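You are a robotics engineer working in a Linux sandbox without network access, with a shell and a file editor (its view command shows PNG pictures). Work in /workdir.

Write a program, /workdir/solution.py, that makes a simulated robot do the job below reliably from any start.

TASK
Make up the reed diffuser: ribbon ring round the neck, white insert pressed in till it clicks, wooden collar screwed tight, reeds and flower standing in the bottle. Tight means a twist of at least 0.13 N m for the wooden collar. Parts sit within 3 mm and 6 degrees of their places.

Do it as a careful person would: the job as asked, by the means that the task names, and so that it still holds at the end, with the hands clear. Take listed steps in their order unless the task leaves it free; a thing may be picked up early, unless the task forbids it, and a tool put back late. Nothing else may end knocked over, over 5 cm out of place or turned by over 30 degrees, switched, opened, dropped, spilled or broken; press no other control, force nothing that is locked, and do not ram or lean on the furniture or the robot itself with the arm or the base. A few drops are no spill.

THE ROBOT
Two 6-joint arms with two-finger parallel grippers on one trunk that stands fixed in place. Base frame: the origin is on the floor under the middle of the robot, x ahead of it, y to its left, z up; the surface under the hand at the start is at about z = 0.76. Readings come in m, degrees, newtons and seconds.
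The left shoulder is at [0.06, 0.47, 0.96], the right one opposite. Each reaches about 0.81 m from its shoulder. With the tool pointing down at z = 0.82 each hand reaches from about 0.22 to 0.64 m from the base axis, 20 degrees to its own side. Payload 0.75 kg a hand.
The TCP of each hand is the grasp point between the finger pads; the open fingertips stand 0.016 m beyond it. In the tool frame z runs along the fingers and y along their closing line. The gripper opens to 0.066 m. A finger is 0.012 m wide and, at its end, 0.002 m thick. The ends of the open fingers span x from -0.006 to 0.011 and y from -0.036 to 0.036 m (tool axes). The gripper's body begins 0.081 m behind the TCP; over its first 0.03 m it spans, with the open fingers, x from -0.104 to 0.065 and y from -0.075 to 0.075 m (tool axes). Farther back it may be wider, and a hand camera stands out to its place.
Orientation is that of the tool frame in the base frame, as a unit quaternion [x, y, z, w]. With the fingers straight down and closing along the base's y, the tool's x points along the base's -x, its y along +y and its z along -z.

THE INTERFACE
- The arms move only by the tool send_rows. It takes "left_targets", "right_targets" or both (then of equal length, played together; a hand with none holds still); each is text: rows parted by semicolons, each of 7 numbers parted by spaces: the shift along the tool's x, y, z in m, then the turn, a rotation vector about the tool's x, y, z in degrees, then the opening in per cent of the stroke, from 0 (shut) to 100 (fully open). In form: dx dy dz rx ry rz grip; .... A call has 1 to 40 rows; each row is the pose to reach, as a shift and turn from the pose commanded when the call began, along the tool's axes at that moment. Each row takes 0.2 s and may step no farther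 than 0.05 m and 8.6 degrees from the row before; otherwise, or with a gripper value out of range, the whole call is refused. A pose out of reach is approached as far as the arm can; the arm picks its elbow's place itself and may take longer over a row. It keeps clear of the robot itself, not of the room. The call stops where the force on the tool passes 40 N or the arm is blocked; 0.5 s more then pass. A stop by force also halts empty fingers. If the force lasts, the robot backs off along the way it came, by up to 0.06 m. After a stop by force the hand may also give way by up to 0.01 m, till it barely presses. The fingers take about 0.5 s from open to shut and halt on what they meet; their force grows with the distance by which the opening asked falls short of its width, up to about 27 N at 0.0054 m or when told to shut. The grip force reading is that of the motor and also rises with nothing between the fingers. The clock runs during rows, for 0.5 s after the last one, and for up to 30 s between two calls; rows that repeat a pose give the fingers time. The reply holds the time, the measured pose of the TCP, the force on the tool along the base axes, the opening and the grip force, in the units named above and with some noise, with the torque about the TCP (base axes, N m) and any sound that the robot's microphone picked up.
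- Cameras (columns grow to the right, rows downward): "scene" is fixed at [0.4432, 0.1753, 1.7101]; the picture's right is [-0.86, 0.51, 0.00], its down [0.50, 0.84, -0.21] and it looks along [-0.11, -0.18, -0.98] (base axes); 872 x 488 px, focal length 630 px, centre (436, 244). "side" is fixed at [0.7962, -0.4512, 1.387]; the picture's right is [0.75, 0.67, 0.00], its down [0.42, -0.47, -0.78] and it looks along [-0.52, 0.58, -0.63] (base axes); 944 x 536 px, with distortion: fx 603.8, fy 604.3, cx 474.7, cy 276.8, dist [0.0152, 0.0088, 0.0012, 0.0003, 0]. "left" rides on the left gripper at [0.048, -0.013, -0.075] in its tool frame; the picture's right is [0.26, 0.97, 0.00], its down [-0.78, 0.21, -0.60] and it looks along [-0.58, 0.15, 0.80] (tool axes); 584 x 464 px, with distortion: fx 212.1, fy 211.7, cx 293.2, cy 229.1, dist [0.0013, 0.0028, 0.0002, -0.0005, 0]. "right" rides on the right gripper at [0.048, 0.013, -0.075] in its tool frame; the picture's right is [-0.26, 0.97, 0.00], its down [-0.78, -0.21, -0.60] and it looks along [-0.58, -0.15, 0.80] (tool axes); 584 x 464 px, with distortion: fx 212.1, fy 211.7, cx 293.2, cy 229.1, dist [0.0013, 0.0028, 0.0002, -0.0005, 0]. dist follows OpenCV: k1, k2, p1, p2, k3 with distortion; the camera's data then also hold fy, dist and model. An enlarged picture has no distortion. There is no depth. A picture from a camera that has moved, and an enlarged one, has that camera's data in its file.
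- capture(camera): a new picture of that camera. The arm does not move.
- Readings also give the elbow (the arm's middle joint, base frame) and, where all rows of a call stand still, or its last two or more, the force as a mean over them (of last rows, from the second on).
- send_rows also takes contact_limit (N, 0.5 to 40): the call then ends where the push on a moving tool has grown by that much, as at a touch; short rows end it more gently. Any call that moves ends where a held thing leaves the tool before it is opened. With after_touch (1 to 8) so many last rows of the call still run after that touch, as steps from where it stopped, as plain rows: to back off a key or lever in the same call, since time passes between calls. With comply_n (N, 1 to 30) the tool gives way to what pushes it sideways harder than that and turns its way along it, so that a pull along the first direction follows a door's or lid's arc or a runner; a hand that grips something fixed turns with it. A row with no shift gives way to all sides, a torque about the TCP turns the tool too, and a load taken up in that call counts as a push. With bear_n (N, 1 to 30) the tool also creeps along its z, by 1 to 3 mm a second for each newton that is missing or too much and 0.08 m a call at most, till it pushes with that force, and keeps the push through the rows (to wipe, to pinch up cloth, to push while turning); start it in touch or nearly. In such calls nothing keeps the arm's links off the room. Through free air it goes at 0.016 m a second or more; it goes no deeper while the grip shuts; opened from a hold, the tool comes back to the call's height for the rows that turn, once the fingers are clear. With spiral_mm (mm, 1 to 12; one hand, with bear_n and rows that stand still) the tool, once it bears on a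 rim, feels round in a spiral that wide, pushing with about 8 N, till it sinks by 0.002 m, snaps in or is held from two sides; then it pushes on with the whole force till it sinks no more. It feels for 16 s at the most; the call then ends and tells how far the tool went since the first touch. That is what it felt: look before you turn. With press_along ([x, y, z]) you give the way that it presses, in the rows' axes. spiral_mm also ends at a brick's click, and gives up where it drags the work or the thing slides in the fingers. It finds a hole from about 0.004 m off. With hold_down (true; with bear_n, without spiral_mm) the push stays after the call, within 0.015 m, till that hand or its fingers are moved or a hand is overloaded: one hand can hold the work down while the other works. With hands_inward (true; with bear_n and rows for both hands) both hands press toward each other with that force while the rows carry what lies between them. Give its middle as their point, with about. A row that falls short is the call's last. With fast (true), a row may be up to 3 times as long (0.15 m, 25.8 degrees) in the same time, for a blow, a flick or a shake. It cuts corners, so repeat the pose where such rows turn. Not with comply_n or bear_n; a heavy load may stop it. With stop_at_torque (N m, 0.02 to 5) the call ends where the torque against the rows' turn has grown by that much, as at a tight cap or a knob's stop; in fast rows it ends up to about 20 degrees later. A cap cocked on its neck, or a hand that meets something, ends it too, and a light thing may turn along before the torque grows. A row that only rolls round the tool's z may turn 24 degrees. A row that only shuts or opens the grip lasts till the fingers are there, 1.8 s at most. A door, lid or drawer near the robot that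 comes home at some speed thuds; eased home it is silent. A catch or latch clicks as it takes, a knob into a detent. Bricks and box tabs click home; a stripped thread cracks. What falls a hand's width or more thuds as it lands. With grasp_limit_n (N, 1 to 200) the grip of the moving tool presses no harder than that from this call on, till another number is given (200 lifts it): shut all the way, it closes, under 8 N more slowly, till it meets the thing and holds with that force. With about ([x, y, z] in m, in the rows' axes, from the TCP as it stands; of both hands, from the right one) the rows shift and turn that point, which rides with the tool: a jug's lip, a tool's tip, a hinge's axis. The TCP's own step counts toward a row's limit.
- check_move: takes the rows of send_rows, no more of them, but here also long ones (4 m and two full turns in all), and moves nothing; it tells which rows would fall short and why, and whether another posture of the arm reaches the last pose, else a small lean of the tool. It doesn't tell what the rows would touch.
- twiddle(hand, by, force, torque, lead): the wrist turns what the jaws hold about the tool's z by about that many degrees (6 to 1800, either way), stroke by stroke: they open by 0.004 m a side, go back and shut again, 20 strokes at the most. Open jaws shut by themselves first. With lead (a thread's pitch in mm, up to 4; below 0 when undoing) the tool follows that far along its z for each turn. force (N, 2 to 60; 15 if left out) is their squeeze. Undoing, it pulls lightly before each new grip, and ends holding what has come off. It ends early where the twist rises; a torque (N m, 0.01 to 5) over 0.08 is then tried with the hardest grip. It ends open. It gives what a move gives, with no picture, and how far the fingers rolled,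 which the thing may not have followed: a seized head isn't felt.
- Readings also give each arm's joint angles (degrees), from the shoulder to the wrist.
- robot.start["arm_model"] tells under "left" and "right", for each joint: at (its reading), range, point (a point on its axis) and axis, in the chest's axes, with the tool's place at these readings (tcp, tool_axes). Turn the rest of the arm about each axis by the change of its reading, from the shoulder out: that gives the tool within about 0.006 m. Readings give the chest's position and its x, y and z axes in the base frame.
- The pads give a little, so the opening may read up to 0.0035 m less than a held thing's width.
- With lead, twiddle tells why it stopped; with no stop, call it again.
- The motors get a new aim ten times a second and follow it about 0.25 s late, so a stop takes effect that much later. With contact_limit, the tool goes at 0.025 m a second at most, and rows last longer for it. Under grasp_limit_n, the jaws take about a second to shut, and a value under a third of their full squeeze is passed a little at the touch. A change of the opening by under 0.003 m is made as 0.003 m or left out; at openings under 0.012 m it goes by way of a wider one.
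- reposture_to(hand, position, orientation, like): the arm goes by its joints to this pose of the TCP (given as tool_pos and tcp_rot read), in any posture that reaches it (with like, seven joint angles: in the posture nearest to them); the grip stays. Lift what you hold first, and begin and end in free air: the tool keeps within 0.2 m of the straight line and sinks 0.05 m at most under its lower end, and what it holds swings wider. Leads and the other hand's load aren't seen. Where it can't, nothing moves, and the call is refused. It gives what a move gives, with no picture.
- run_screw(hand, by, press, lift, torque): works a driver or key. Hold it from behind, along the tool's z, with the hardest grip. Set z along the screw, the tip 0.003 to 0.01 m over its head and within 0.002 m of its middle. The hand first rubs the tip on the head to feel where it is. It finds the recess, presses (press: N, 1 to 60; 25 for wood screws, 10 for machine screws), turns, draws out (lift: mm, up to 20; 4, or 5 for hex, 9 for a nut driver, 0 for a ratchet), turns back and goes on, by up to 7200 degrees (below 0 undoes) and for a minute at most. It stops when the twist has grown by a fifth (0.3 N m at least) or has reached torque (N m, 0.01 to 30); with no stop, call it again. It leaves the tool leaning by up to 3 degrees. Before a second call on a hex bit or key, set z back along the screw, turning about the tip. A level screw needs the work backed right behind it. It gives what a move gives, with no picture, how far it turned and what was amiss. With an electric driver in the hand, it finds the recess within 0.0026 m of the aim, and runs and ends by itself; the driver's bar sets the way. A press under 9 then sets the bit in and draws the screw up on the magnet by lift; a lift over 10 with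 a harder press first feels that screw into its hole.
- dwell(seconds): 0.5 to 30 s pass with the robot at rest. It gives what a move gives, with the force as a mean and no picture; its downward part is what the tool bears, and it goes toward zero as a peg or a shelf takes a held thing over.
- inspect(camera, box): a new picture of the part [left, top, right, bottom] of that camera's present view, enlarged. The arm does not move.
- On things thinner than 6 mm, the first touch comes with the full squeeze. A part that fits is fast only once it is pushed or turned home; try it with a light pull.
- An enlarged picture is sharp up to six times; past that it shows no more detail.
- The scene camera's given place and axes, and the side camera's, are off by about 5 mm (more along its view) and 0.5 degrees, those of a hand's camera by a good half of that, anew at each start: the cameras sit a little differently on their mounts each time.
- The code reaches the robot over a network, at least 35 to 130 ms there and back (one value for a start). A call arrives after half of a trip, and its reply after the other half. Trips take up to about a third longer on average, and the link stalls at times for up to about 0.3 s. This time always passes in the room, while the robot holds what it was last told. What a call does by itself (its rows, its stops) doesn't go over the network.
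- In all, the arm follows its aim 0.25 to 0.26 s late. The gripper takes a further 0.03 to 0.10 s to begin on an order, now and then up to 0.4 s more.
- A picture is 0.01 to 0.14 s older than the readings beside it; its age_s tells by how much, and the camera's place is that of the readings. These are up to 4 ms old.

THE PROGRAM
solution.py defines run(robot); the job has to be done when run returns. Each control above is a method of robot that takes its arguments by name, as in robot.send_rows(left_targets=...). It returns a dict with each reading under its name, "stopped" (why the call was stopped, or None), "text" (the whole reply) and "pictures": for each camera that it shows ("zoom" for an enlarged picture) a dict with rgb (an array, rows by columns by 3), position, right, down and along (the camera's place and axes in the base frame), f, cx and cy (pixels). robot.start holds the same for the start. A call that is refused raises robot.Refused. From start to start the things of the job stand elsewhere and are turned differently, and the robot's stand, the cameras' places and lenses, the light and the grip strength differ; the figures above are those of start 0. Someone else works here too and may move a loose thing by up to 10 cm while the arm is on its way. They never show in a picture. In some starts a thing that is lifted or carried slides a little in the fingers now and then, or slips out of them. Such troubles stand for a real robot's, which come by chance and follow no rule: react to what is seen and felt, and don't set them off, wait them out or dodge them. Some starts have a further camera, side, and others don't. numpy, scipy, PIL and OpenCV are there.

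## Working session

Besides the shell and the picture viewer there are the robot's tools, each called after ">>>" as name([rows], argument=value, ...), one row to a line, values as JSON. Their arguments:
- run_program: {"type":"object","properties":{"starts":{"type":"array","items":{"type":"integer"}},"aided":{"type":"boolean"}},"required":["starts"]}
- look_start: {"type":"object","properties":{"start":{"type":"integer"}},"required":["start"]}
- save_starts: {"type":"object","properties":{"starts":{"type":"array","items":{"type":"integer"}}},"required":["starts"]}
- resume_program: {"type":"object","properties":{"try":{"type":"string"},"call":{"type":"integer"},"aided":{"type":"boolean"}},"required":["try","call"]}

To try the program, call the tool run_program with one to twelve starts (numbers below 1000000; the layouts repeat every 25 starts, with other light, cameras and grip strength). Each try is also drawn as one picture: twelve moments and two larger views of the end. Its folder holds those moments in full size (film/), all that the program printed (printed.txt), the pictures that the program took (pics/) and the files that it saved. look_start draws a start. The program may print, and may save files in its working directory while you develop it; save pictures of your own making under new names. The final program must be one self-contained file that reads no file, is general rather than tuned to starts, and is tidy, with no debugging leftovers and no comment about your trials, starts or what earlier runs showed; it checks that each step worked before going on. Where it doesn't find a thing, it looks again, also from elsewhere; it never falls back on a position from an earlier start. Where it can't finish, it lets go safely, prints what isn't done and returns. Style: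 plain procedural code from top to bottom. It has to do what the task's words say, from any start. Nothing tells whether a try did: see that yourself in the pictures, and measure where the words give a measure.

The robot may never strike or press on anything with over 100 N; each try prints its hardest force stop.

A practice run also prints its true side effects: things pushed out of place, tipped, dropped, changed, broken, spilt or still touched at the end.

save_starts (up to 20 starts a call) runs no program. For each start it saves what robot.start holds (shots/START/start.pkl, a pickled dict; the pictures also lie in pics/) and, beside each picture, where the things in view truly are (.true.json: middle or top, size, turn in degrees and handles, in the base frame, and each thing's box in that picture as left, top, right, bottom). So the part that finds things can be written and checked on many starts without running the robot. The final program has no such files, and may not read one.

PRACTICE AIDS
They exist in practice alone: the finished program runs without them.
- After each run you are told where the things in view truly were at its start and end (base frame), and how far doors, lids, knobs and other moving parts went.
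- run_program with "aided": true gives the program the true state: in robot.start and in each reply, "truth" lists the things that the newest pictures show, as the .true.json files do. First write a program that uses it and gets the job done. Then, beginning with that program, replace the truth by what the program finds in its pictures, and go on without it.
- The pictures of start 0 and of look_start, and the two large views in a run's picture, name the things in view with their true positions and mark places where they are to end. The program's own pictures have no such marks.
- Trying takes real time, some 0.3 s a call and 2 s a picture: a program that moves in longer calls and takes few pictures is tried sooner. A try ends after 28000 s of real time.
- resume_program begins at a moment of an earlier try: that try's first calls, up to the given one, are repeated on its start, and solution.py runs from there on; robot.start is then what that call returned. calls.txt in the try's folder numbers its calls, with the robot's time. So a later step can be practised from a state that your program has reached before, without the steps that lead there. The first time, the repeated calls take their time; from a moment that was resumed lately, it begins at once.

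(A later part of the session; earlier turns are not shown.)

```bash
cd /workdir && ls -la . dev src v runs | head -120
```

```text
.:
total 60
drwxr-xr-x  9 agent agent 4096 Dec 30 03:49 .
drwxr-xr-x 22 root  root  4096 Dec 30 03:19 ..
-rw-r--r--  1 agent agent 1321 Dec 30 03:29 camerr.py
drwxr-xr-x  2 agent agent 4096 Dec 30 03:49 dev
-rw-r--r--  1 agent agent  447 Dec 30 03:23 mont.py
drwxr-xr-x  2 agent agent 4096 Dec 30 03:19 pics
drwxr-xr-x 11 agent agent 4096 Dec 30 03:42 runs
drwxr-xr-x 22 agent agent 4096 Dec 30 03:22 shots
-rw-r--r--  1 agent agent 6375 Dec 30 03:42 solution.py
drwxr-xr-x  2 agent agent 4096 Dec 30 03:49 src
drwxr-xr-x  3 agent agent 4096 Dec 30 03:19 start0
-rw-r--r--  1 agent agent  953 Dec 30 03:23 summ.py
drwxr-xr-x  2 agent agent 4096 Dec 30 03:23 v

dev:
total 48
drwxr-xr-x 2 agent agent 4096 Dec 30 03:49 .
drwxr-xr-x 9 agent agent 4096 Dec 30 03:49 ..
-rw-r--r-- 1 agent agent  811 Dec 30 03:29 e1.py
-rw-r--r-- 1 agent agent  639 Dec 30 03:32 e2.py
-rw-r--r-- 1 agent agent 1121 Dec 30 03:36 e3.py
-rw-r--r-- 1 agent agent 1161 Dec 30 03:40 e4.py
-rw-r--r-- 1 agent agent 1293 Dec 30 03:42 e5.py
-rw-r--r-- 1 agent agent 2936 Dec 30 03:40 kin.py
-rw-r--r-- 1 agent agent 2146 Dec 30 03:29 lib0.py
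-rw-r--r-- 1 agent agent  993 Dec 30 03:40 sheet.py
-rw-r--r-- 1 agent agent  372 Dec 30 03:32 t1.py
-rw-r--r-- 1 agent agent 1850 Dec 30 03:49 tools.py

runs:
total 44
drwxr-xr-x 11 agent agent 4096 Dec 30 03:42 .
drwxr-xr-x  9 agent agent 4096 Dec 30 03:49 ..
drwxr-xr-x  4 agent agent 4096 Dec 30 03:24 002_start0
drwxr-xr-x  4 agent agent 4096 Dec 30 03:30 003_start0
drwxr-xr-x  4 agent agent 4096 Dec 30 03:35 004_start0
drwxr-xr-x  4 agent agent 4096 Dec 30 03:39 005_start0
drwxr-xr-x  4 agent agent 4096 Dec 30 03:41 006_start0
drwxr-xr-x  4 agent agent 4096 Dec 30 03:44 007_start0
drwxr-xr-x  4 agent agent 4096 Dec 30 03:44 007_start4
drwxr-xr-x  4 agent agent 4096 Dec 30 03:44 007_start6
drwxr-xr-x  4 agent agent 4096 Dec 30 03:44 007_start9

src:
total 28
drwxr-xr-x 2 agent agent  4096 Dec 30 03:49 .
drwxr-xr-x 9 agent agent  4096 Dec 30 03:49 ..
-rw-r--r-- 1 agent agent  2476 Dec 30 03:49 p1_base.py
-rw-r--r-- 1 agent agent 14312 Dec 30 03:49 p2_vision.py

v:
total 4696
drwxr-xr-x 2 agent agent    4096 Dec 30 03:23 .
drwxr-xr-x 9 agent agent    4096 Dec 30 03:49 ..
-rw-r--r-- 1 agent agent 1483336 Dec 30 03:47 a.png
-rw-r--r-- 1 agent agent 3312439 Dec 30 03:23 b.png
```

```bash
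cd /workdir && cat src/p1_base.py src/p2_vision.py
```

```text
"""Make up the reed diffuser: ribbon ring, insert, collar, reeds and flower.

The scene camera maps the table, the hand cameras calibrate the arms and measure every
grasp and every fit, and each step is checked in pictures before the next one begins.
Lengths are in metres, angles in degrees, all in the base frame unless a name says otherwise.
"""
from types import SimpleNamespace as Record

import cv2
import numpy as np
from scipy.ndimage import gaussian_filter1d
from scipy.optimize import least_squares
from scipy.spatial.transform import Rotation

X, Y, Z = np.eye(3)
TABLE = 0.76

# Round parts as stacks of cylinders (radius, bottom, top), and the radii of their holes.
SHOULDER, MOUTH = 0.090, 0.118
STACK = {
    "ring": [(0.020, 0.0, 0.009)],
    "insert": [(0.0103, 0.0, 0.011), (0.013, 0.011, 0.013)],
    "collar": [(0.0195, 0.0, 0.024)],
    "bottle": [(0.024, 0.0, SHOULDER), (0.013, SHOULDER, MOUTH)],
}
HOLE = {"ring": 0.0144, "insert": 0.007, "collar": 0.009}
BLOCK = np.array([0.110, 0.090, 0.034])
REED_HOLES = [np.array([x, y, 0.0]) for x in (-0.038, 0.038) for y in (-0.026, 0.026)]
REED, STEM, HEAD, STICK_RADIUS = 0.190, 0.200, 0.036, 0.002


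# ---------------------------------------------------------------- geometry

def norm(v):
    return np.linalg.norm(v, axis=-1)


def unit(v):
    return v / np.maximum(norm(v), 1e-12)[..., None]


def angle_between(a, b):
    return np.degrees(np.arccos(np.clip(np.sum(unit(a) * unit(b), axis=-1), -1, 1)))


def turn(axis, degrees):
    """Rotation matrices about the x, y or z axis (0, 1, 2), one for each angle."""
    a = np.radians(degrees)
    i, j = (axis + 1) % 3, (axis + 2) % 3
    m = np.zeros(np.shape(a) + (3, 3))
    m[..., axis, axis] = 1
    m[..., i, i] = m[..., j, j] = np.cos(a)
    m[..., j, i] = np.sin(a)
    m[..., i, j] = -m[..., j, i]
    return m


def spin(vector):
    """Rotation matrix of a rotation vector in radians."""
    return Rotation.from_rotvec(vector).as_matrix()


def swing(a, b):
    """The smallest rotation that takes direction a to direction b."""
    return spin(unit(np.cross(a, b)) * np.radians(angle_between(a, b)))


def heading(v):
    return np.degrees(np.arctan2(v[..., 1], v[..., 0]))


def circle(radius, z, count=72):
    a = np.linspace(0, 2 * np.pi, count, endpoint=False)
    return np.stack([radius * np.cos(a), radius * np.sin(a), np.full(count, z)], axis=1)


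def line(a, b, count):
    return a + np.linspace(0, 1, count)[:, None] * (b - a)


# ---------------------------------------------------------------- pictures

# Colour channels, on pictures scaled so that the cloth is (1, 1, 1).
LIGHT, PINK, YELLOW = np.array([1, 1, 1]) / 3, np.array([1, -2, 1]), np.array([0.5, 0.5, -1])


def make_view(picture, eye, axes, white=None):
    """A distortion-free picture, balanced on the cloth, with the camera's place and axes."""
    rgb = picture["rgb"].astype(np.float32)
    focal = np.array([picture["f"], picture.get("fy", picture["f"])])
    centre = np.array([picture["cx"], picture["cy"]]) - 0.5
    if "dist" in picture:
        matrix = np.array([[focal[0], 0, centre[0]], [0, focal[1], centre[1]], [0, 0, 1]])
        rgb = cv2.undistort(rgb, matrix, np.asarray(picture["dist"], float))
    if white is None:
        pixels = rgb[::3, ::3].reshape(-1, 3)
        blue = pixels[:, 2]
        white = np.median(pixels[blue >= 0.7 * np.percentile(blue, 95)], axis=0)
    return Record(image=rgb / white.astype(np.float32), white=white, eye=eye, axes=axes,
                  focal=focal, centre=centre, size=np.array(rgb.shape[1::-1]))


def project(view, points):
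    local = (points - view.eye) @ view.axes
    return local[..., :2] / np.maximum(local[..., 2:], 1e-4) * view.focal + view.centre


def ray(view, pixels):
    flat = (pixels - view.centre) / view.focal
    return unit(np.concatenate([flat, np.ones_like(flat[..., :1])], axis=-1) @ view.axes.T)


def in_view(view, pixels, border=2):
    return np.all((pixels >= border) & (pixels <= view.size - 1 - border), axis=-1)


def sample(image, pixels, outside=0.0):
    """Picture values at an array of pixels of any shape."""
    shape = pixels.shape[:-1]
    grid = np.clip(pixels, -1e4, 1e4).astype(np.float32).reshape(shape[0], -1, 2)
    values = cv2.remap(image, grid, None, cv2.INTER_LINEAR, borderValue=(outside,) * 3)
    return values.reshape(shape + image.shape[2:])


def ramp(value, low, high):
    return np.clip((value - low) / (high - low), 0, 1).astype(np.float32)


def colour_masks(image):
    """How much each pixel looks like each material, from 0 to 1."""
    log = np.log(np.maximum(image, 0) + 0.03)
    red, yellow = log[..., 0] - log[..., 1], log[..., 1] - log[..., 2]
    light = image.mean(axis=-1)
    lit = ramp(light, 0.10, 0.16)
    return Record(
        light=light,
        ribbon=ramp(red - yellow, 1.0, 1.5) * lit,
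        liquid=ramp(red - yellow, 0.25, 0.4) * ramp(red - yellow, 1.5, 1.1) * ramp(yellow, 0.12, 0.04) * lit,
        pine=ramp(yellow, 0.10, 0.2) * ramp(light, 0.42, 0.55) * ramp(red - yellow, 0.1, 0.0),
        walnut=ramp(red + yellow, 0.15, 0.3) * ramp(yellow, -0.02, 0.06) * ramp(light, 0.62, 0.5),
        cloth=ramp(np.hypot(red, yellow), 0.2, 0.12) * ramp(light, 0.4, 0.55),
        white=ramp(np.hypot(red, yellow), 0.16, 0.1) * ramp(light, 0.6, 0.9),
        dark=ramp(light, 0.65, 0.4))


# ---------------------------------------------------------------- finding things roughly

GRID = 0.0015


def table_grid(low=(0.12, -0.48), high=(0.72, 0.48)):
    x, y = np.meshgrid(np.arange(low[0], high[0], GRID), np.arange(low[1], high[1], GRID), indexing="ij")
    return np.stack([x, y, np.zeros_like(x)], axis=-1)


def level_masks(view, grid, z):
    """The colour masks of a view, laid out on the level plane at height z."""
    return colour_masks(sample(view.image, project(view, grid + z * Z), outside=0.0))


def kernel_points(reach):
    steps = np.arange(-round(reach / GRID), round(reach / GRID) + 1) * GRID
    return np.stack(np.meshgrid(steps, steps, indexing="ij"), axis=-1)


def mean_under(mask, kernel):
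    kernel = kernel.astype(np.float32)
    return cv2.filter2D(mask, -1, kernel / kernel.sum(), borderType=cv2.BORDER_CONSTANT)


def band(mask, inner, outer):
    """Mean of a mask over the annulus round each place."""
    radius = norm(kernel_points(outer))
    return mean_under(mask, (radius >= inner) & (radius <= outer))


def peaks(score, least, count):
    """Indices of the best separate maxima of a score map."""
    score, found = score.copy(), []
    while len(found) < count and score.max() > least:
        i, j = np.unravel_index(np.argmax(score), score.shape)
        found.append((i, j))
        score[max(i - 12, 0):i + 13, max(j - 12, 0):j + 13] = -1
    return found


def spot(view, name, grid, base=TABLE):
    """Likely poses of a thing that stands on the plane at height base, best first."""
    yaw = np.zeros(grid.shape[:2])
    if name == "ring":
        m = level_masks(view, grid, base + 0.005).ribbon
        score = band(m, 0.015, 0.0195) - band(m, 0, 0.008) - band(m, 0.028, 0.034)
    elif name == "insert":
        m = level_masks(view, grid, base + 0.013)
        rim = band(m.white, 0.008, 0.012)
        hole = band(m.light, 0, 0.005) / np.maximum(band(m.light, 0.008, 0.012), 0.1)
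        score = rim ** 2 * ramp(hole, 0.9, 0.45) * (1 - band(m.dark, 0.017, 0.024))
    elif name == "collar":
        m = level_masks(view, grid, base + 0.024)
        score = band(m.pine, 0.011, 0.018) * band(m.dark, 0, 0.007) - band(m.pine, 0.032, 0.038)
    elif name == "bottle":
        masks = [level_masks(view, grid, base + z).liquid for z in (0.02, 0.04, 0.06)]
        score = np.mean([band(m, 0, 0.018) - band(m, 0.034, 0.044) for m in masks], axis=0)
    else:
        m = level_masks(view, grid, base + 0.8 * BLOCK[2])
        yaws, scores = np.arange(0, 180, 7.5), []
        for a in yaws:
            beyond = np.max(np.abs(kernel_points(0.095) @ turn(2, a)[:2, :2]) - BLOCK[:2] / 2, axis=-1)
            scores.append(mean_under(m.walnut, beyond < 0) * mean_under(m.cloth, (beyond > 0.004) & (beyond < 0.016)))
        score, yaw = np.max(scores, axis=0), yaws[np.argmax(scores, axis=0)]
    return [Record(name=name, place=grid[k] + base * Z, axes=turn(2, yaw[k]), score=float(score[k]))
            for k in peaks(score, 0.2, 3)]


# ---------------------------------------------------------------- fitting outlines

def crosses(eye, points, cylinders, reach):
    """Whether the sight lines to the points, up to reach times as far, pass through a cylinder."""
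    d = points - eye
    a, b = np.maximum(np.sum(d[:, :2] ** 2, axis=1), 1e-12), d[:, :2] @ eye[:2]
    dz = np.where(np.abs(d[:, 2]) < 1e-9, 1e-9, d[:, 2])
    hit = np.zeros(len(points), bool)
    for radius, bottom, top in cylinders:
        root = b * b - a * (eye[:2] @ eye[:2] - (radius - 3e-5) ** 2)
        half = np.sqrt(np.maximum(root, 0))
        t0, t1 = (bottom + 3e-5 - eye[2]) / dz, (top - 3e-5 - eye[2]) / dz
        enter = np.maximum((-b - half) / a, np.minimum(t0, t1))
        leave = np.minimum(np.minimum((half - b) / a, np.maximum(t0, t1)), reach)
        hit |= (root > 0) & (enter < leave) & (leave > 0)
    return hit


def contour(points, tangents, inward, channel, least, full):
    """Edge points that are higher in a colour channel on their inward side, by least to full."""
    rows = np.ones((len(points), 1))
    return np.hstack([points, rows * tangents, rows * inward, rows * channel, rows * least, rows * full])


def round_edge(points, sign, *colour):
    out = unit(points * [1, 1, 0])
    return contour(points, np.cross(Z, out), -sign * out, *colour)


def silhouette(eye, cylinders, *colour):
    """The outline of a stack of cylinders against what lies behind it."""
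    parts = []
    for radius, bottom, top in cylinders:
        for z in (bottom, top):
            rim = circle(radius, z, 96)
            rim = rim[~crosses(eye, rim, cylinders, np.inf)]
            parts.append(round_edge(rim, 1, *colour))
        if norm(eye[:2]) > radius * 1.02:
            spread = np.degrees(np.arccos(radius / norm(eye[:2])))
            for side in (-1, 1):
                out = turn(2, heading(eye) + side * spread)[:, 0]
                count = max(int((top - bottom) / 0.002), 3)
                edge = line(radius * out + bottom * Z, radius * out + top * Z, count)[1:-1]
                parts.append(contour(edge[~crosses(eye, edge, cylinders, np.inf)], Z, -out, *colour))
    return np.vstack(parts)


def near_side(eye, rim, least=0.0):
    return rim[unit(rim[:, :2]) @ unit(eye[:2]) > least]


def through(eye, rim, z, radius):
    """The points of a rim whose sight lines pass inside the circle of that radius at height z."""
    t = (z - eye[2]) / (rim[:, 2:] - eye[2])
    return rim[norm((eye + t * (rim - eye))[:, :2]) < radius]


def outline(name, eye):
    """The edges of a thing that show from an eye, both in the thing's own frame."""
    if name == "block":
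        return block_outline(eye)
    stack, top = STACK[name], STACK[name][-1][2]
    if name == "bottle":
        return silhouette(eye, stack, PINK, 0.025, 0.10)
    hole = HOLE[name]
    if name == "ring":
        upper, lower = circle(hole, top - 0.001), circle(hole, 0.001)
        inner = np.vstack([through(eye, upper, 0.001, hole), through(eye, lower, top - 0.001, hole)])
        return np.vstack([silhouette(eye, stack, PINK, 0.12, 0.4), round_edge(inner, -1, PINK, 0.12, 0.4)])
    if name == "collar":
        mouth = circle(hole, top - 0.0015)
        mouth = through(eye, mouth, top, hole + 0.0015)
        return np.vstack([silhouette(eye, stack, YELLOW, 0.04, 0.2), round_edge(mouth, -1, LIGHT, 0.1, 0.6)])
    mouth = near_side(eye, through(eye, circle(hole, top - 0.001), top, hole + 0.001), -0.2)
    return np.vstack([round_edge(circle(0.0128, top, 96), 1, LIGHT, 0.03, 0.6), round_edge(mouth, -1, LIGHT, 0.1, 0.8)])


def block_outline(eye):
    half, middle, parts = BLOCK / 2, BLOCK[2] / 2 * Z, []
    for k in range(3):
        i, j = (k + 1) % 3, (k + 2) % 3
        for si in (-1, 1):
            for sj in (-1, 1):
                offset = si * half[i] * np.eye(3)[i] + sj * half[j] * np.eye(3)[j]
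                facing = (eye - middle - offset)[[i, j]] * [si, sj] > 0
                if facing[0] != facing[1]:
                    along = 0.92 * half[k] * np.eye(3)[k]
                    edge = line(middle + offset - along, middle + offset + along, int(BLOCK[k] / 0.003))
                    parts.append(contour(edge, np.eye(3)[k], -unit(offset), -LIGHT, 0.12, 1.0))
    return np.vstack(parts)


def find_edges(view, points, tangents, inward, colours, reach, coarse):
    """Look across each contour point for its edge: normals, offsets in pixels, and which were found."""
    pixels = project(view, points)
    along = unit(project(view, points + 1e-4 * tangents) - pixels)
    normal = along[:, ::-1] * [1, -1]
    normal *= np.sign(np.sum(normal * (project(view, points + 1e-4 * inward) - pixels), axis=1))[:, None]
    steps = np.arange(-reach - 4, reach + 4.01, 0.5)
    strip = pixels[:, None, None] + steps[:, None, None] * normal[:, None, None] \
        + np.array([-1.0, 0, 1])[:, None] * along[:, None, None]
    rgb = sample(view.image, strip).mean(axis=2)
    value = np.einsum("nsc,nc->ns", rgb, colours[:, :3])
    if coarse:
        value = np.minimum(value, value.min(axis=1, keepdims=True) + 1.5 * colours[:, 4:])
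    slope = gaussian_filter1d(value, 1.8, axis=1, order=1) * 6
    crest = (slope >= np.roll(slope, 1, axis=1)) & (slope >= np.roll(slope, -1, axis=1)) & (np.abs(steps) <= reach)
    merit = crest * np.minimum(slope, colours[:, 4:]) * np.exp(-0.5 * (steps / reach) ** 2)
    best, rows = np.clip(np.argmax(merit, axis=1), 7, len(steps) - 8), np.arange(len(points))
    a, b, c = slope[rows, best - 1], slope[rows, best], slope[rows, best + 1]
    offset = steps[best] + 0.25 * np.clip((c - a) / np.maximum(2 * b - a - c, 1e-9), -1, 1)
    light = rgb.mean(axis=2)
    black = (light < 0.33) & (np.ptp(rgb, axis=2) < 0.08)
    shaded = colours[:, :3].sum(axis=1) > 0.5
    hidden = (black[rows, best - 7] & ~shaded) | black[rows, best + 7] & (colours[:, 0] > 0)
    usable = in_view(view, pixels, 5) & ~hidden
    return normal, offset, usable & crest[rows, best] & (b > colours[:, 3] * 0.6), usable


def fit(view, thing, reach=0.004, slack=(0.02, 0.02, 0.02), lean=5.0, edges_of=None, hidden=None):
    """Refine a thing's pose until its outline lies on the picture's edges.

    The pose may move by about slack and lean. The result tells which share of the visible
    outline was matched, and how sharply the picture fixes the pose.
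    """
    place, axes = thing.place.copy(), thing.axes.copy()
    prior = np.diag(1 / np.r_[slack, np.radians([lean, lean, 10.0 if thing.name == "block" else 0.01])] ** 2)
    result = Record(**{**vars(thing), "match": 0.0, "count": 0})
    for share in (1, 1, 0.6, 0.35, 0.2, 0, 0):
        edges = (edges_of or outline)(thing.name, (view.eye - place) @ axes)
        points = place + edges[:, :3] @ axes.T
        if hidden is not None:
            keep = ~hidden(points)
            edges, points = edges[keep], points[keep]
        if len(points) < 12:
            return result
        scale = view.focal[0] / np.median(norm(points - view.eye))
        width = max(round(share * reach * scale), 2)
        normal, offset, found, usable = find_edges(
            view, points, edges[:, 3:6] @ axes.T, edges[:, 6:9] @ axes.T, edges[:, 9:], width, share > 0.3)
        if found.sum() < 12:
            return result
        pixels = project(view, points)
        moves = [np.broadcast_to(e, points.shape) for e in np.eye(3)] + [np.cross(e, points - place) for e in axes.T]
        jacobian = np.stack([np.sum((project(view, points + 1e-5 * m) - pixels) * normal, axis=1) for m in moves], 1) / 1e-5
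        gone = np.r_[place - thing.place, Rotation.from_matrix(thing.axes.T @ axes).as_rotvec()]
        step = np.zeros(6)
        for spread in np.array([1, 0.6, 0.4, 0.25, 0.25]) * max(width, 2.5):
            weight = found / (1 + ((offset - jacobian @ step) / spread) ** 2) ** 2 / max(1.5, width / 2) ** 2
            sharp = jacobian.T @ (weight[:, None] * jacobian)
            step = np.linalg.solve(sharp + prior, jacobian.T @ (weight * offset) - prior @ gone)
        place, axes = place + step[:3], axes @ spin(step[3:])
    good = found & (np.abs(offset - jacobian @ step) < max(1.0, 0.00025 * scale))
    vars(result).update(place=place, axes=axes, match=good.sum() / max(usable.sum(), 0.5 * len(points)),
                        count=int(good.sum()), sharp=sharp)
    result.debug = (pixels, pixels + offset[:, None] * normal, good, usable, edges)  #DBG
    return result
```

```bash
cd /workdir && cat dev/lib0.py dev/kin.py dev/e5.py dev/tools.py dev/sheet.py
```

```text
import numpy as np, cv2, json, pickle
from scipy.spatial.transform import Rotation as Rot
np.set_printoptions(precision=4,suppress=True,linewidth=200)
S={}
LOG=[]
def note(r):
    for k,v in r.items():
        if k not in('pictures','text'): S[k]=v
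    return r
def pose(h):
    return np.array(S[h+'_tool_pos']), Rot.from_quat(S[h+'_tcp_rot']).as_matrix()
def down(yaw=0,tilt=0):
    "tool z down, leaning so that the fingers point along heading yaw by tilt"
    return (Rot.from_euler('z',yaw,degrees=True)*Rot.from_euler('y',180-tilt,degrees=True)).as_matrix()
def rows(dp,rv,grip,step=0.03,ang=7,hold=0):
    n=int(max(1,np.ceil(np.linalg.norm(dp)/step),np.ceil(np.linalg.norm(rv)/ang)))
    out=[np.r_[dp*k/n,rv*k/n,grip] for k in range(1,n+1)]
    out+=out[-1:]*hold
    return ';'.join(' '.join(f'{v:.5f}' for v in r) for r in out)
G={'left':100,'right':100}
def go(robot,h,p,R=None,step=0.03,hold=0,**kw):
    p0,R0=pose(h)
    if R is None: R=R0
    dp=R0.T@(np.array(p)-p0); rv=Rot.from_matrix(R0.T@R).as_rotvec(degrees=True)
    r=note(robot.send_rows(**{h+'_targets':rows(dp,rv,G[h],step,hold=hold)},**kw))
    p1,R1=pose(h)
    print(h,'go err mm',np.round((p1-p)*1000,1),'deg',np.round(Rot.from_matrix(R1@R.T).as_rotvec(degrees=True),2),'F',S[h+'_wrist_force'],S[h+'_joint angles'],r['stopped'],S['time_s'])
    return r
def grip(robot,h,g,**kw):
    G[h]=g
    r=note(robot.send_rows(**{h+'_targets':rows(np.zeros(3),np.zeros(3),g,hold=1)},**kw))
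    print(h,'grip',g,S[h+'_opening'],S[h+'_gripper_force'],r['stopped'])
    return r
def truth(name,r=None):
    return [t for t in (r or S)['truth'] if t['name']==name]
def proj(p, X):
    d=np.array(X)-p['position']
    z=d@p['along']
    return p['cx']+p['f']*(d@p['right'])/z, p['cy']+p['f']*(d@p['down'])/z, z
def snap(robot,cam,tag=''):
    r=note(robot.capture(camera=cam)); p=r['pictures'][cam]
    LOG.append((tag,cam,p,dict(S)))
    return p
def zoom(robot,cam,box,tag=''):
    r=note(robot.inspect(camera=cam,box=[int(b) for b in box])); p=r['pictures']['zoom']
    LOG.append((tag,cam+'zoom',p,dict(S)))
    return p
def save():
    pickle.dump(LOG,open('log.pkl','wb'))
SIDE={'left':-1.0,'right':1.0}
SH={'left':np.array([0.06,0.47,0.96]),'right':np.array([0.06,-0.47,0.96])}
UP=np.array([0.0595,0,0.3]); FORE=0.3; TOOL=0.1997
LIM=np.array([[-175,175],[-104,70],[2,178],[-175,175],[-105,126],[-175,175]],float)
def rz(a):
    c,s=np.cos(np.radians(a)),np.sin(np.radians(a)); return np.array([[c,-s,0],[s,c,0],[0,0,1]])
def ry(a):
    c,s=np.cos(np.radians(a)),np.sin(np.radians(a)); return np.array([[c,0,s],[0,1,0],[-s,0,c]])
def fk(h,q):
    s=SIDE[h]; A=rz(s*q[0]); B=A@ry(q[1]+q[2]); R=B@rz(s*q[3])@ry(q[4])@rz(s*q[5])
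    return SH[h]+A@ry(q[1])@UP+B[:,2]*FORE+R[:,2]*TOOL,R
def ik(h,p,R,flip=False):
    s=SIDE[h]; w=p-R[:,2]*TOOL-SH[h]; d=np.linalg.norm(w); L=np.linalg.norm(UP)
    c=(d*d-L*L-FORE**2)/(2*L*FORE)
    if abs(c)>1: return None
    e=np.arccos(c); o=np.arctan2(UP[0],UP[2])
    q1=np.degrees(np.arctan2(w[1],w[0]))
    q2=np.degrees(np.arctan2(np.hypot(w[0],w[1]),w[2])-np.arctan2(FORE*np.sin(e),L+FORE*c)-o)
    q3=np.degrees(e+o)
    M=(rz(q1)@ry(q2+q3)).T@R; f=-1 if flip else 1
    q5=f*np.degrees(np.arccos(np.clip(M[2,2],-1,1)))
    q4=np.degrees(np.arctan2(f*M[1,2],f*M[0,2])); q6=np.degrees(np.arctan2(f*M[2,1],-f*M[2,0]))
    return np.array([s*q1,q2,q3,s*q4,q5,s*q6])
def qread(h):
    return np.delete(S[h+'_joint angles'],2)
CMD={}
def path_rows(h,qs,grip=None):
    p0,R0=fk(h,CMD[h]); out=[]
    for q in qs:
        p,R=fk(h,q); out.append(np.r_[R0.T@(p-p0),Rot.from_matrix(R0.T@R).as_rotvec(degrees=True),G[h] if grip is None else grip])
    return ';'.join(' '.join(f'{v:.6f}' for v in r) for r in out)
def jsend(robot,h,qs,**kw):
    r=note(robot.send_rows(**{h+'_targets':path_rows(h,qs)},**kw)); CMD[h]=np.array(qs[-1]); return r
def jline(h,a,b,step=0.03,ang=7):
    n=1
    while True:
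        qs=[a+(b-a)*k/n for k in range(n+1)]; P=[fk(h,q) for q in qs]
        if all(np.linalg.norm(u[0]-v[0])<=step and np.degrees(Rot.from_matrix(u[1].T@v[1]).magnitude())<=ang for u,v in zip(P,P[1:])): return qs[1:]
        n+=1
def jgo(robot,h,q,step=0.03,hold=0,**kw):
    qs=jline(h,CMD[h],np.array(q),step); qs+=qs[-1:]*hold
    for i in range(0,len(qs),40): r=jsend(robot,h,qs[i:i+40],**kw)
    return r
def begin(robot):
    note(robot.start)
    for h in SIDE: CMD[h]=qread(h)
def lin(robot,h,p,R=None,step=0.03,flip=False,**kw):
    p0,R0=fk(h,CMD[h])
    if R is None: R=R0
    rv=Rot.from_matrix(R0.T@R).as_rotvec()
    n=int(max(1,np.ceil(np.linalg.norm(p-p0)/step),np.ceil(np.degrees(np.linalg.norm(rv))/7)))
    qs=[ik(h,p0+(p-p0)*k/n,R0@Rot.from_rotvec(rv*k/n).as_matrix(),flip) for k in range(1,n+1)]
    for i in range(0,n,40): r=jsend(robot,h,qs[i:i+40],**kw)
    print(h,'lin',p,'err',((pose(h)[0]-p)*1000).round(1),qread(h),r['stopped'],S[h+'_wrist_force'])
    return r
def zoom_at(robot,cam,p,X,half,tag):
    u,v,z=proj(p,X); s=half*p['f']/z; H,W=p['rgb'].shape[:2]
    return zoom(robot,cam,[max(0,u-s*W/H),max(0,v-s),min(W,u+s*W/H),min(H,v+s)],tag)
def run(robot):
    begin(robot)
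    T={t['name']:np.array(t['centre']) for t in S['truth']}
    rng=np.random.default_rng(1)
    park={h:ik(h,np.array([0.33,-SIDE[h]*0.5,1.12]),down(0,20)) for h in SIDE}
    for h in SIDE:
        lin(robot,h,fk(h,CMD[h])[0]*[1,1,0]+[0,0,1.08]); jgo(robot,h,park[h],step=0.045)
    p=snap(robot,'scene','scene'); zoom_at(robot,'scene',p,np.array([0.42,0.02,0.76]),0.24,'scenezoom'); snap(robot,'side','side')
    for h in SIDE:
        n=0
        while n<22:
            P=np.array([rng.uniform(0.22,0.48),-SIDE[h]*rng.uniform(-0.1,0.3),rng.uniform(1.0,1.12)])
            flip=n>=14
            tilt=rng.uniform(0,40) if not flip else rng.uniform(30,90)
            hd=np.degrees(np.arctan2(*(P-SH[h])[1::-1]))
            if flip: P[2]=max(P[2],1.06)
            R=down(hd+rng.uniform(-35,35),tilt)@rz(rng.uniform(-70,70) if not flip else -SIDE[h]*rng.uniform(110,170))
            q=ik(h,P,R)
            if q is None or (q<LIM[:,0]+3).any() or (q>LIM[:,1]-3).any() or q[2]<25 or abs(q[3])>80: continue
            if min(fk(h,x)[0][2] for x in jline(h,CMD[h],q))<0.985: continue
            r=jgo(robot,h,q,step=0.045); print(h,q.round(1),(qread(h)-q).round(1),r['stopped']); snap(robot,h,'cal'); n+=1
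        jgo(robot,h,park[h],step=0.045)
    save()
import pickle, json, glob, sys, os
sys.path.insert(0,'/workdir/dev')
from sheet import sheet
for f in sorted(glob.glob('/workdir/src/p*.py')): exec(compile(open(f).read(),f,'exec'))
np.set_printoptions(precision=4,suppress=True,linewidth=200)
NAMES={'ring':'ribbon ring','insert':'neck insert','collar':'wooden collar','bottle':'diffuser bottle','block':'reed block','flower':'wood flower'}
def rawview(p,white=None): return make_view(p,np.array(p['position']),np.c_[p['right'],p['down'],p['along']],white)
def loadpic(f):
    f=f.replace('.png','')
    p={k:(np.array(v) if isinstance(v,list) else v) for k,v in json.load(open(f+'.json')).items()}; p['rgb']=cv2.imread(f+'.png')[:,:,::-1]; return p
def start_truth(s):
    T={}
    for f in glob.glob(f'/workdir/shots/{s%25}/pics/*.true.json'):
        for t in json.load(open(f))['things']:
            for k,n in NAMES.items():
                if t['name']==n: T[k]=t
    return T
def draw(view,fits,scale=1,crop=False):
    im=np.clip(view.image[:,:,::-1]*190,0,255).astype('u1')
    if crop:
        P=np.vstack([f.debug[0] for f in fits if hasattr(f,'debug')] or [view.size[None]/2]); P=np.clip(P,0,view.size-1)
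        c=(P.min(0)+P.max(0))/2; r=max(np.ptp(P,axis=0).max()*0.6,15); scale=crop/2/r; o=c-r
    else: o=np.zeros(2)
    im=cv2.warpAffine(im,np.array([[scale,0,-o[0]*scale],[0,scale,-o[1]*scale]]),(crop,crop) if crop else tuple((view.size*scale).astype(int)),flags=cv2.INTER_CUBIC)
    for f in fits:
        if not hasattr(f,'debug'): continue
        for a,b,g,u in zip(*f.debug[:4]):
            cv2.circle(im,tuple(np.round(np.clip((a-o)*scale,-1e4,1e4)*16).astype(int)),18,(0,255,0) if g else (0,0,255) if u else (255,0,0),-1,cv2.LINE_AA,4)
    return im
def label(im,t):
    cv2.putText(im,t,(4,14),0,0.45,(0,0,0),3); cv2.putText(im,t,(4,14),0,0.45,(0,255,255),1); return im
import sys,pickle,cv2,numpy as np
def sheet(ims,out,n=3,w=584,h=464):
    o=[]
    for im in ims:
        s=min(w/im.shape[1],h/im.shape[0]); im=cv2.resize(im,None,fx=s,fy=s,interpolation=cv2.INTER_AREA if s<1 else cv2.INTER_CUBIC)[:h,:w]
        c=np.zeros((h,w,3),np.uint8); c[:im.shape[0],:im.shape[1]]=im; o.append(c)
    while len(o)%n: o.append(o[0]*0)
    cv2.imwrite(out,np.vstack([np.hstack(o[i:i+n]) for i in range(0,len(o),n)]))
if __name__=='__main__':
    import glob
    d=glob.glob(f'runs/{int(sys.argv[1]):03d}_*')[0]
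    fs=sorted(glob.glob(d+'/pics/*.png'))
    if len(sys.argv)==2: print([(i,f.split('/')[-1][:-4]) for i,f in enumerate(fs)]); sys.exit()
    idx=eval('np.r_['+sys.argv[2]+']'); ims=[]
    for i in idx:
        im=cv2.imread(fs[i]); cv2.putText(im,fs[i].split('/')[-1][:-4],(5,20),0,0.6,(0,255,255),1); ims.append(im)
    n=int(sys.argv[3]) if len(sys.argv)>3 else 3
    w=int(sys.argv[4]) if len(sys.argv)>4 else 584
    sheet(ims,'v/a.png',n,w,w*464//584)
```

View /workdir/start0/pics/000_side.png

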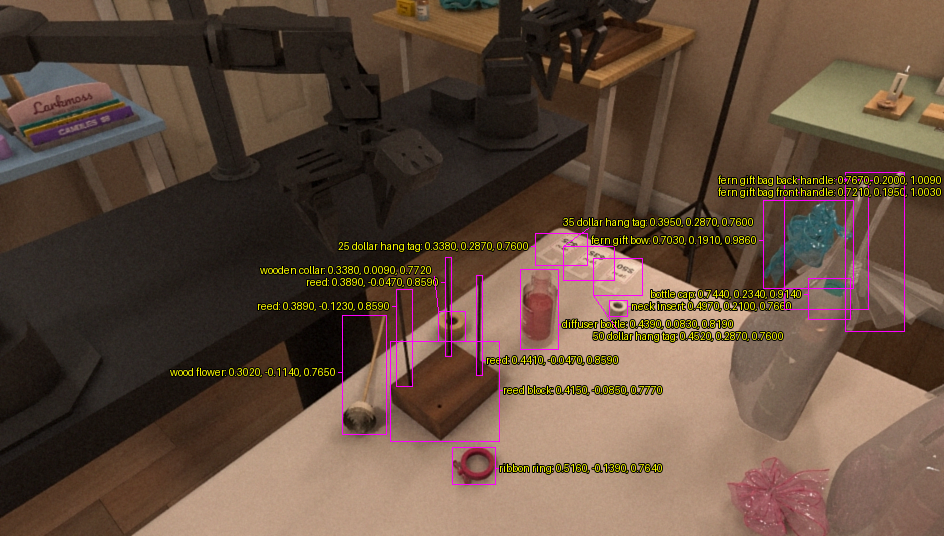

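```bash
cd /workdir && python dev/sheet.py 6 && cat dev/e4.py && cat shots/0/pics/*scene*.true.json | head -c 3000
```

```text
[(0, '000_left'), (1, '000_right'), (2, '000_scene'), (3, '000_side'), (4, '005_left'), (5, '006_zoom'), (6, '008_left'), (7, '009_zoom'), (8, '010_side'), (9, '011_scene'), (10, '014_left'), (11, '015_zoom'), (12, '017_left'), (13, '018_zoom'), (14, '019_side'), (15, '020_scene'), (16, '024_left'), (17, '025_zoom'), (18, '028_left'), (19, '029_zoom'), (20, '034_scene'), (21, '035_zoom'), (22, '036_left'), (23, '039_scene'), (24, '040_zoom'), (25, '041_left'), (26, '043_scene'), (27, '044_zoom'), (28, '045_left'), (29, '048_scene'), (30, '049_zoom'), (31, '050_left')]
def run(robot):
    begin(robot)
    T={t['name']:np.array(t['centre']) for t in S['truth']}
    B=T['diffuser bottle'].copy(); B[2]=0.878
    jgo(robot,'right',ik('right',np.array([0.3,-0.3,1.05]),down(0)))
    h='left'
    for tilt in(0,30):
        R=down(-45,tilt)
        lin(robot,h,B+[0,0,0.10],R)
        for dz in(0.06,0.03):
            lin(robot,h,B+[0,0,dz],R)
            p=snap(robot,h,f'bottle {tilt} {dz}'); zoom_at(robot,h,p,B-[0,0,.02],0.055,'z')
        snap(robot,'side');snap(robot,'scene')
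    lin(robot,h,B+[0,0,0.10],down(-45))
    I=T['neck insert']
    lin(robot,h,I+[0,0,0.2],down(-45))
    for dz in(0.08,0.035):
        lin(robot,h,I+[0,0,dz],down(-45))
        p=snap(robot,h,f'insert {dz}'); zoom_at(robot,h,p,I,0.035,'z')
    lin(robot,h,I+[0,0,0.2],down(-45))
    lin(robot,h,np.array([0.45,0.1,1.0]),down(-45))
    for k,(tilt,roll,g) in enumerate([(90,0,100),(90,90,100),(90,90,0),(90,0,0)]):
        G[h]=g
        jgo(robot,h,ik(h,np.array([0.6,0.0,1.05]),down(-45,80)@rz(roll)))
        p=snap(robot,'scene',f'hand{k}'); zoom_at(robot,'scene',p,pose(h)[0]-0.1*pose(h)[1][:,2],0.15,'zhand')
        snap(robot,h)
    save()
{"time_s": 0.0, "things": [{"name": "diffuser bottle", "centre": [0.439, 0.083, 0.819], "size": [0.048, 0.048, 0.118], "yaw": -46.0, "tilt": 0, "foot_top_z": [0.76, 0.878], "box": [388, 290, 425, 329]}, {"name": "ribbon ring", "centre": [0.516, -0.139, 0.764], "size": [0.04, 0.046, 0.009], "yaw": -17.0, "tilt": 0, "foot_top_z": [0.76, 0.769], "box": [280, 199, 307, 229]}, {"name": "reed", "centre": [0.389, -0.047, 0.859], "size": [0.004, 0.004, 0.19], "yaw": -90.0, "tilt": 1, "foot_top_z": [0.764, 0.954], "box": [384, 187, 394, 219]}, {"name": "reed", "centre": [0.389, -0.123, 0.859], "size": [0.004, 0.004, 0.19], "yaw": -90.0, "tilt": 1, "foot_top_z": [0.764, 0.954], "box": [353, 135, 370, 179]}, {"name": "reed", "centre": [0.441, -0.047, 0.859], "size": [0.004, 0.004, 0.19], "yaw": -90.0, "tilt": 1, "foot_top_z": [0.764, 0.954], "box": [347, 208, 364, 236]}, {"name": "wood flower", "centre": [0.302, -0.114, 0.765], "size": [0.04, 0.04, 0.236], "yaw": 39.0, "tilt": 82, "foot_top_z": [0.725, 0.805], "box": [348, 123, 492, 186]}, {"name": "neck insert", "centre": [0.497, 0.21, 0.766], "size": [0.026, 0.026, 0.013], "yaw": -7.0, "tilt":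 0, "foot_top_z": [0.76, 0.773], "box": [408, 400, 427, 419]}, {"name": "wooden collar", "centre": [0.338, 0.009, 0.772], "size": [0.039, 0.039, 0.024], "yaw": 29.0, "tilt": 0, "foot_top_z": [0.76, 0.784], "box": [429, 222, 455, 251]}, {"name": "reed block", "centre": [0.415, -0.085, 0.777], "size": [0.11, 0.09, 0.034], "yaw": -90.0, "tilt": 0, "foot_top_z": [0.76, 0.794], "box": [322, 161, 411, 256]}, {"name": "25 dollar hang tag", "centre": [0.338, 0.287, 0.76], "size": [0.04, 0.001, 0.094], "yaw": 177.0, "tilt": 90, "foot_top_z": [0.76, 0.761], "box": [512, 367, 566, 435]}, {"name": "35 dollar hang tag", "centre": [0.395, 0.287, 0.76], "size": [0.04, 0.001, 0.094], "yaw": 180.0, "tilt": 90, "foot_top_z": [0.76, 0.761], "box": [507, 431, 534, 456]}, {"name": "50 dollar hang tag", "centre": [0.452, 0.287, 0.76], "size": [0.04, 0.001, 0.094], "yaw": -177.0, "tilt": 90, "foot_top_z": [0.76, 0.761], "box": [442, 415, 501, 477]}, {"name": "fern gift bow", "centre": [0.703, 0.191, 0.986], "size": [0.092, 0.06, 0.13], "yaw": -88.0, "tilt": 2, "foot_top_z": [0.92, 1.052], "box": [190, 465, 270, 488]}, {"name": "fern gift bag front handle", "centre": [0.721, 0.195, 1.003], "size": [0.075, 0.041, 0.144], "yaw": -88.0, "tilt": 2, "foot_top_z": [0.93, 1.076]}, {"name": "fern gift bag back handle", "centre": [0.767, 0.2, 1.009], "size": [0.075, 0.044, 0.156], "yaw": -90.0, "tilt": 4, "foot_top_z": [0.93, 1.089]}, {"name": "bottle cap", "centre": [0.744, 0.234, 0.914], "size": [0.036, 0.036, 0.033], "yaw": -83.0, "tilt": 0, "foot_top_z": [0.898, 0.931]}]}
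```

```bash
cd /workdir && python dev/sheet.py 6 "4,5,7,10,11,13" 3 584
```

```text
(no output)
```

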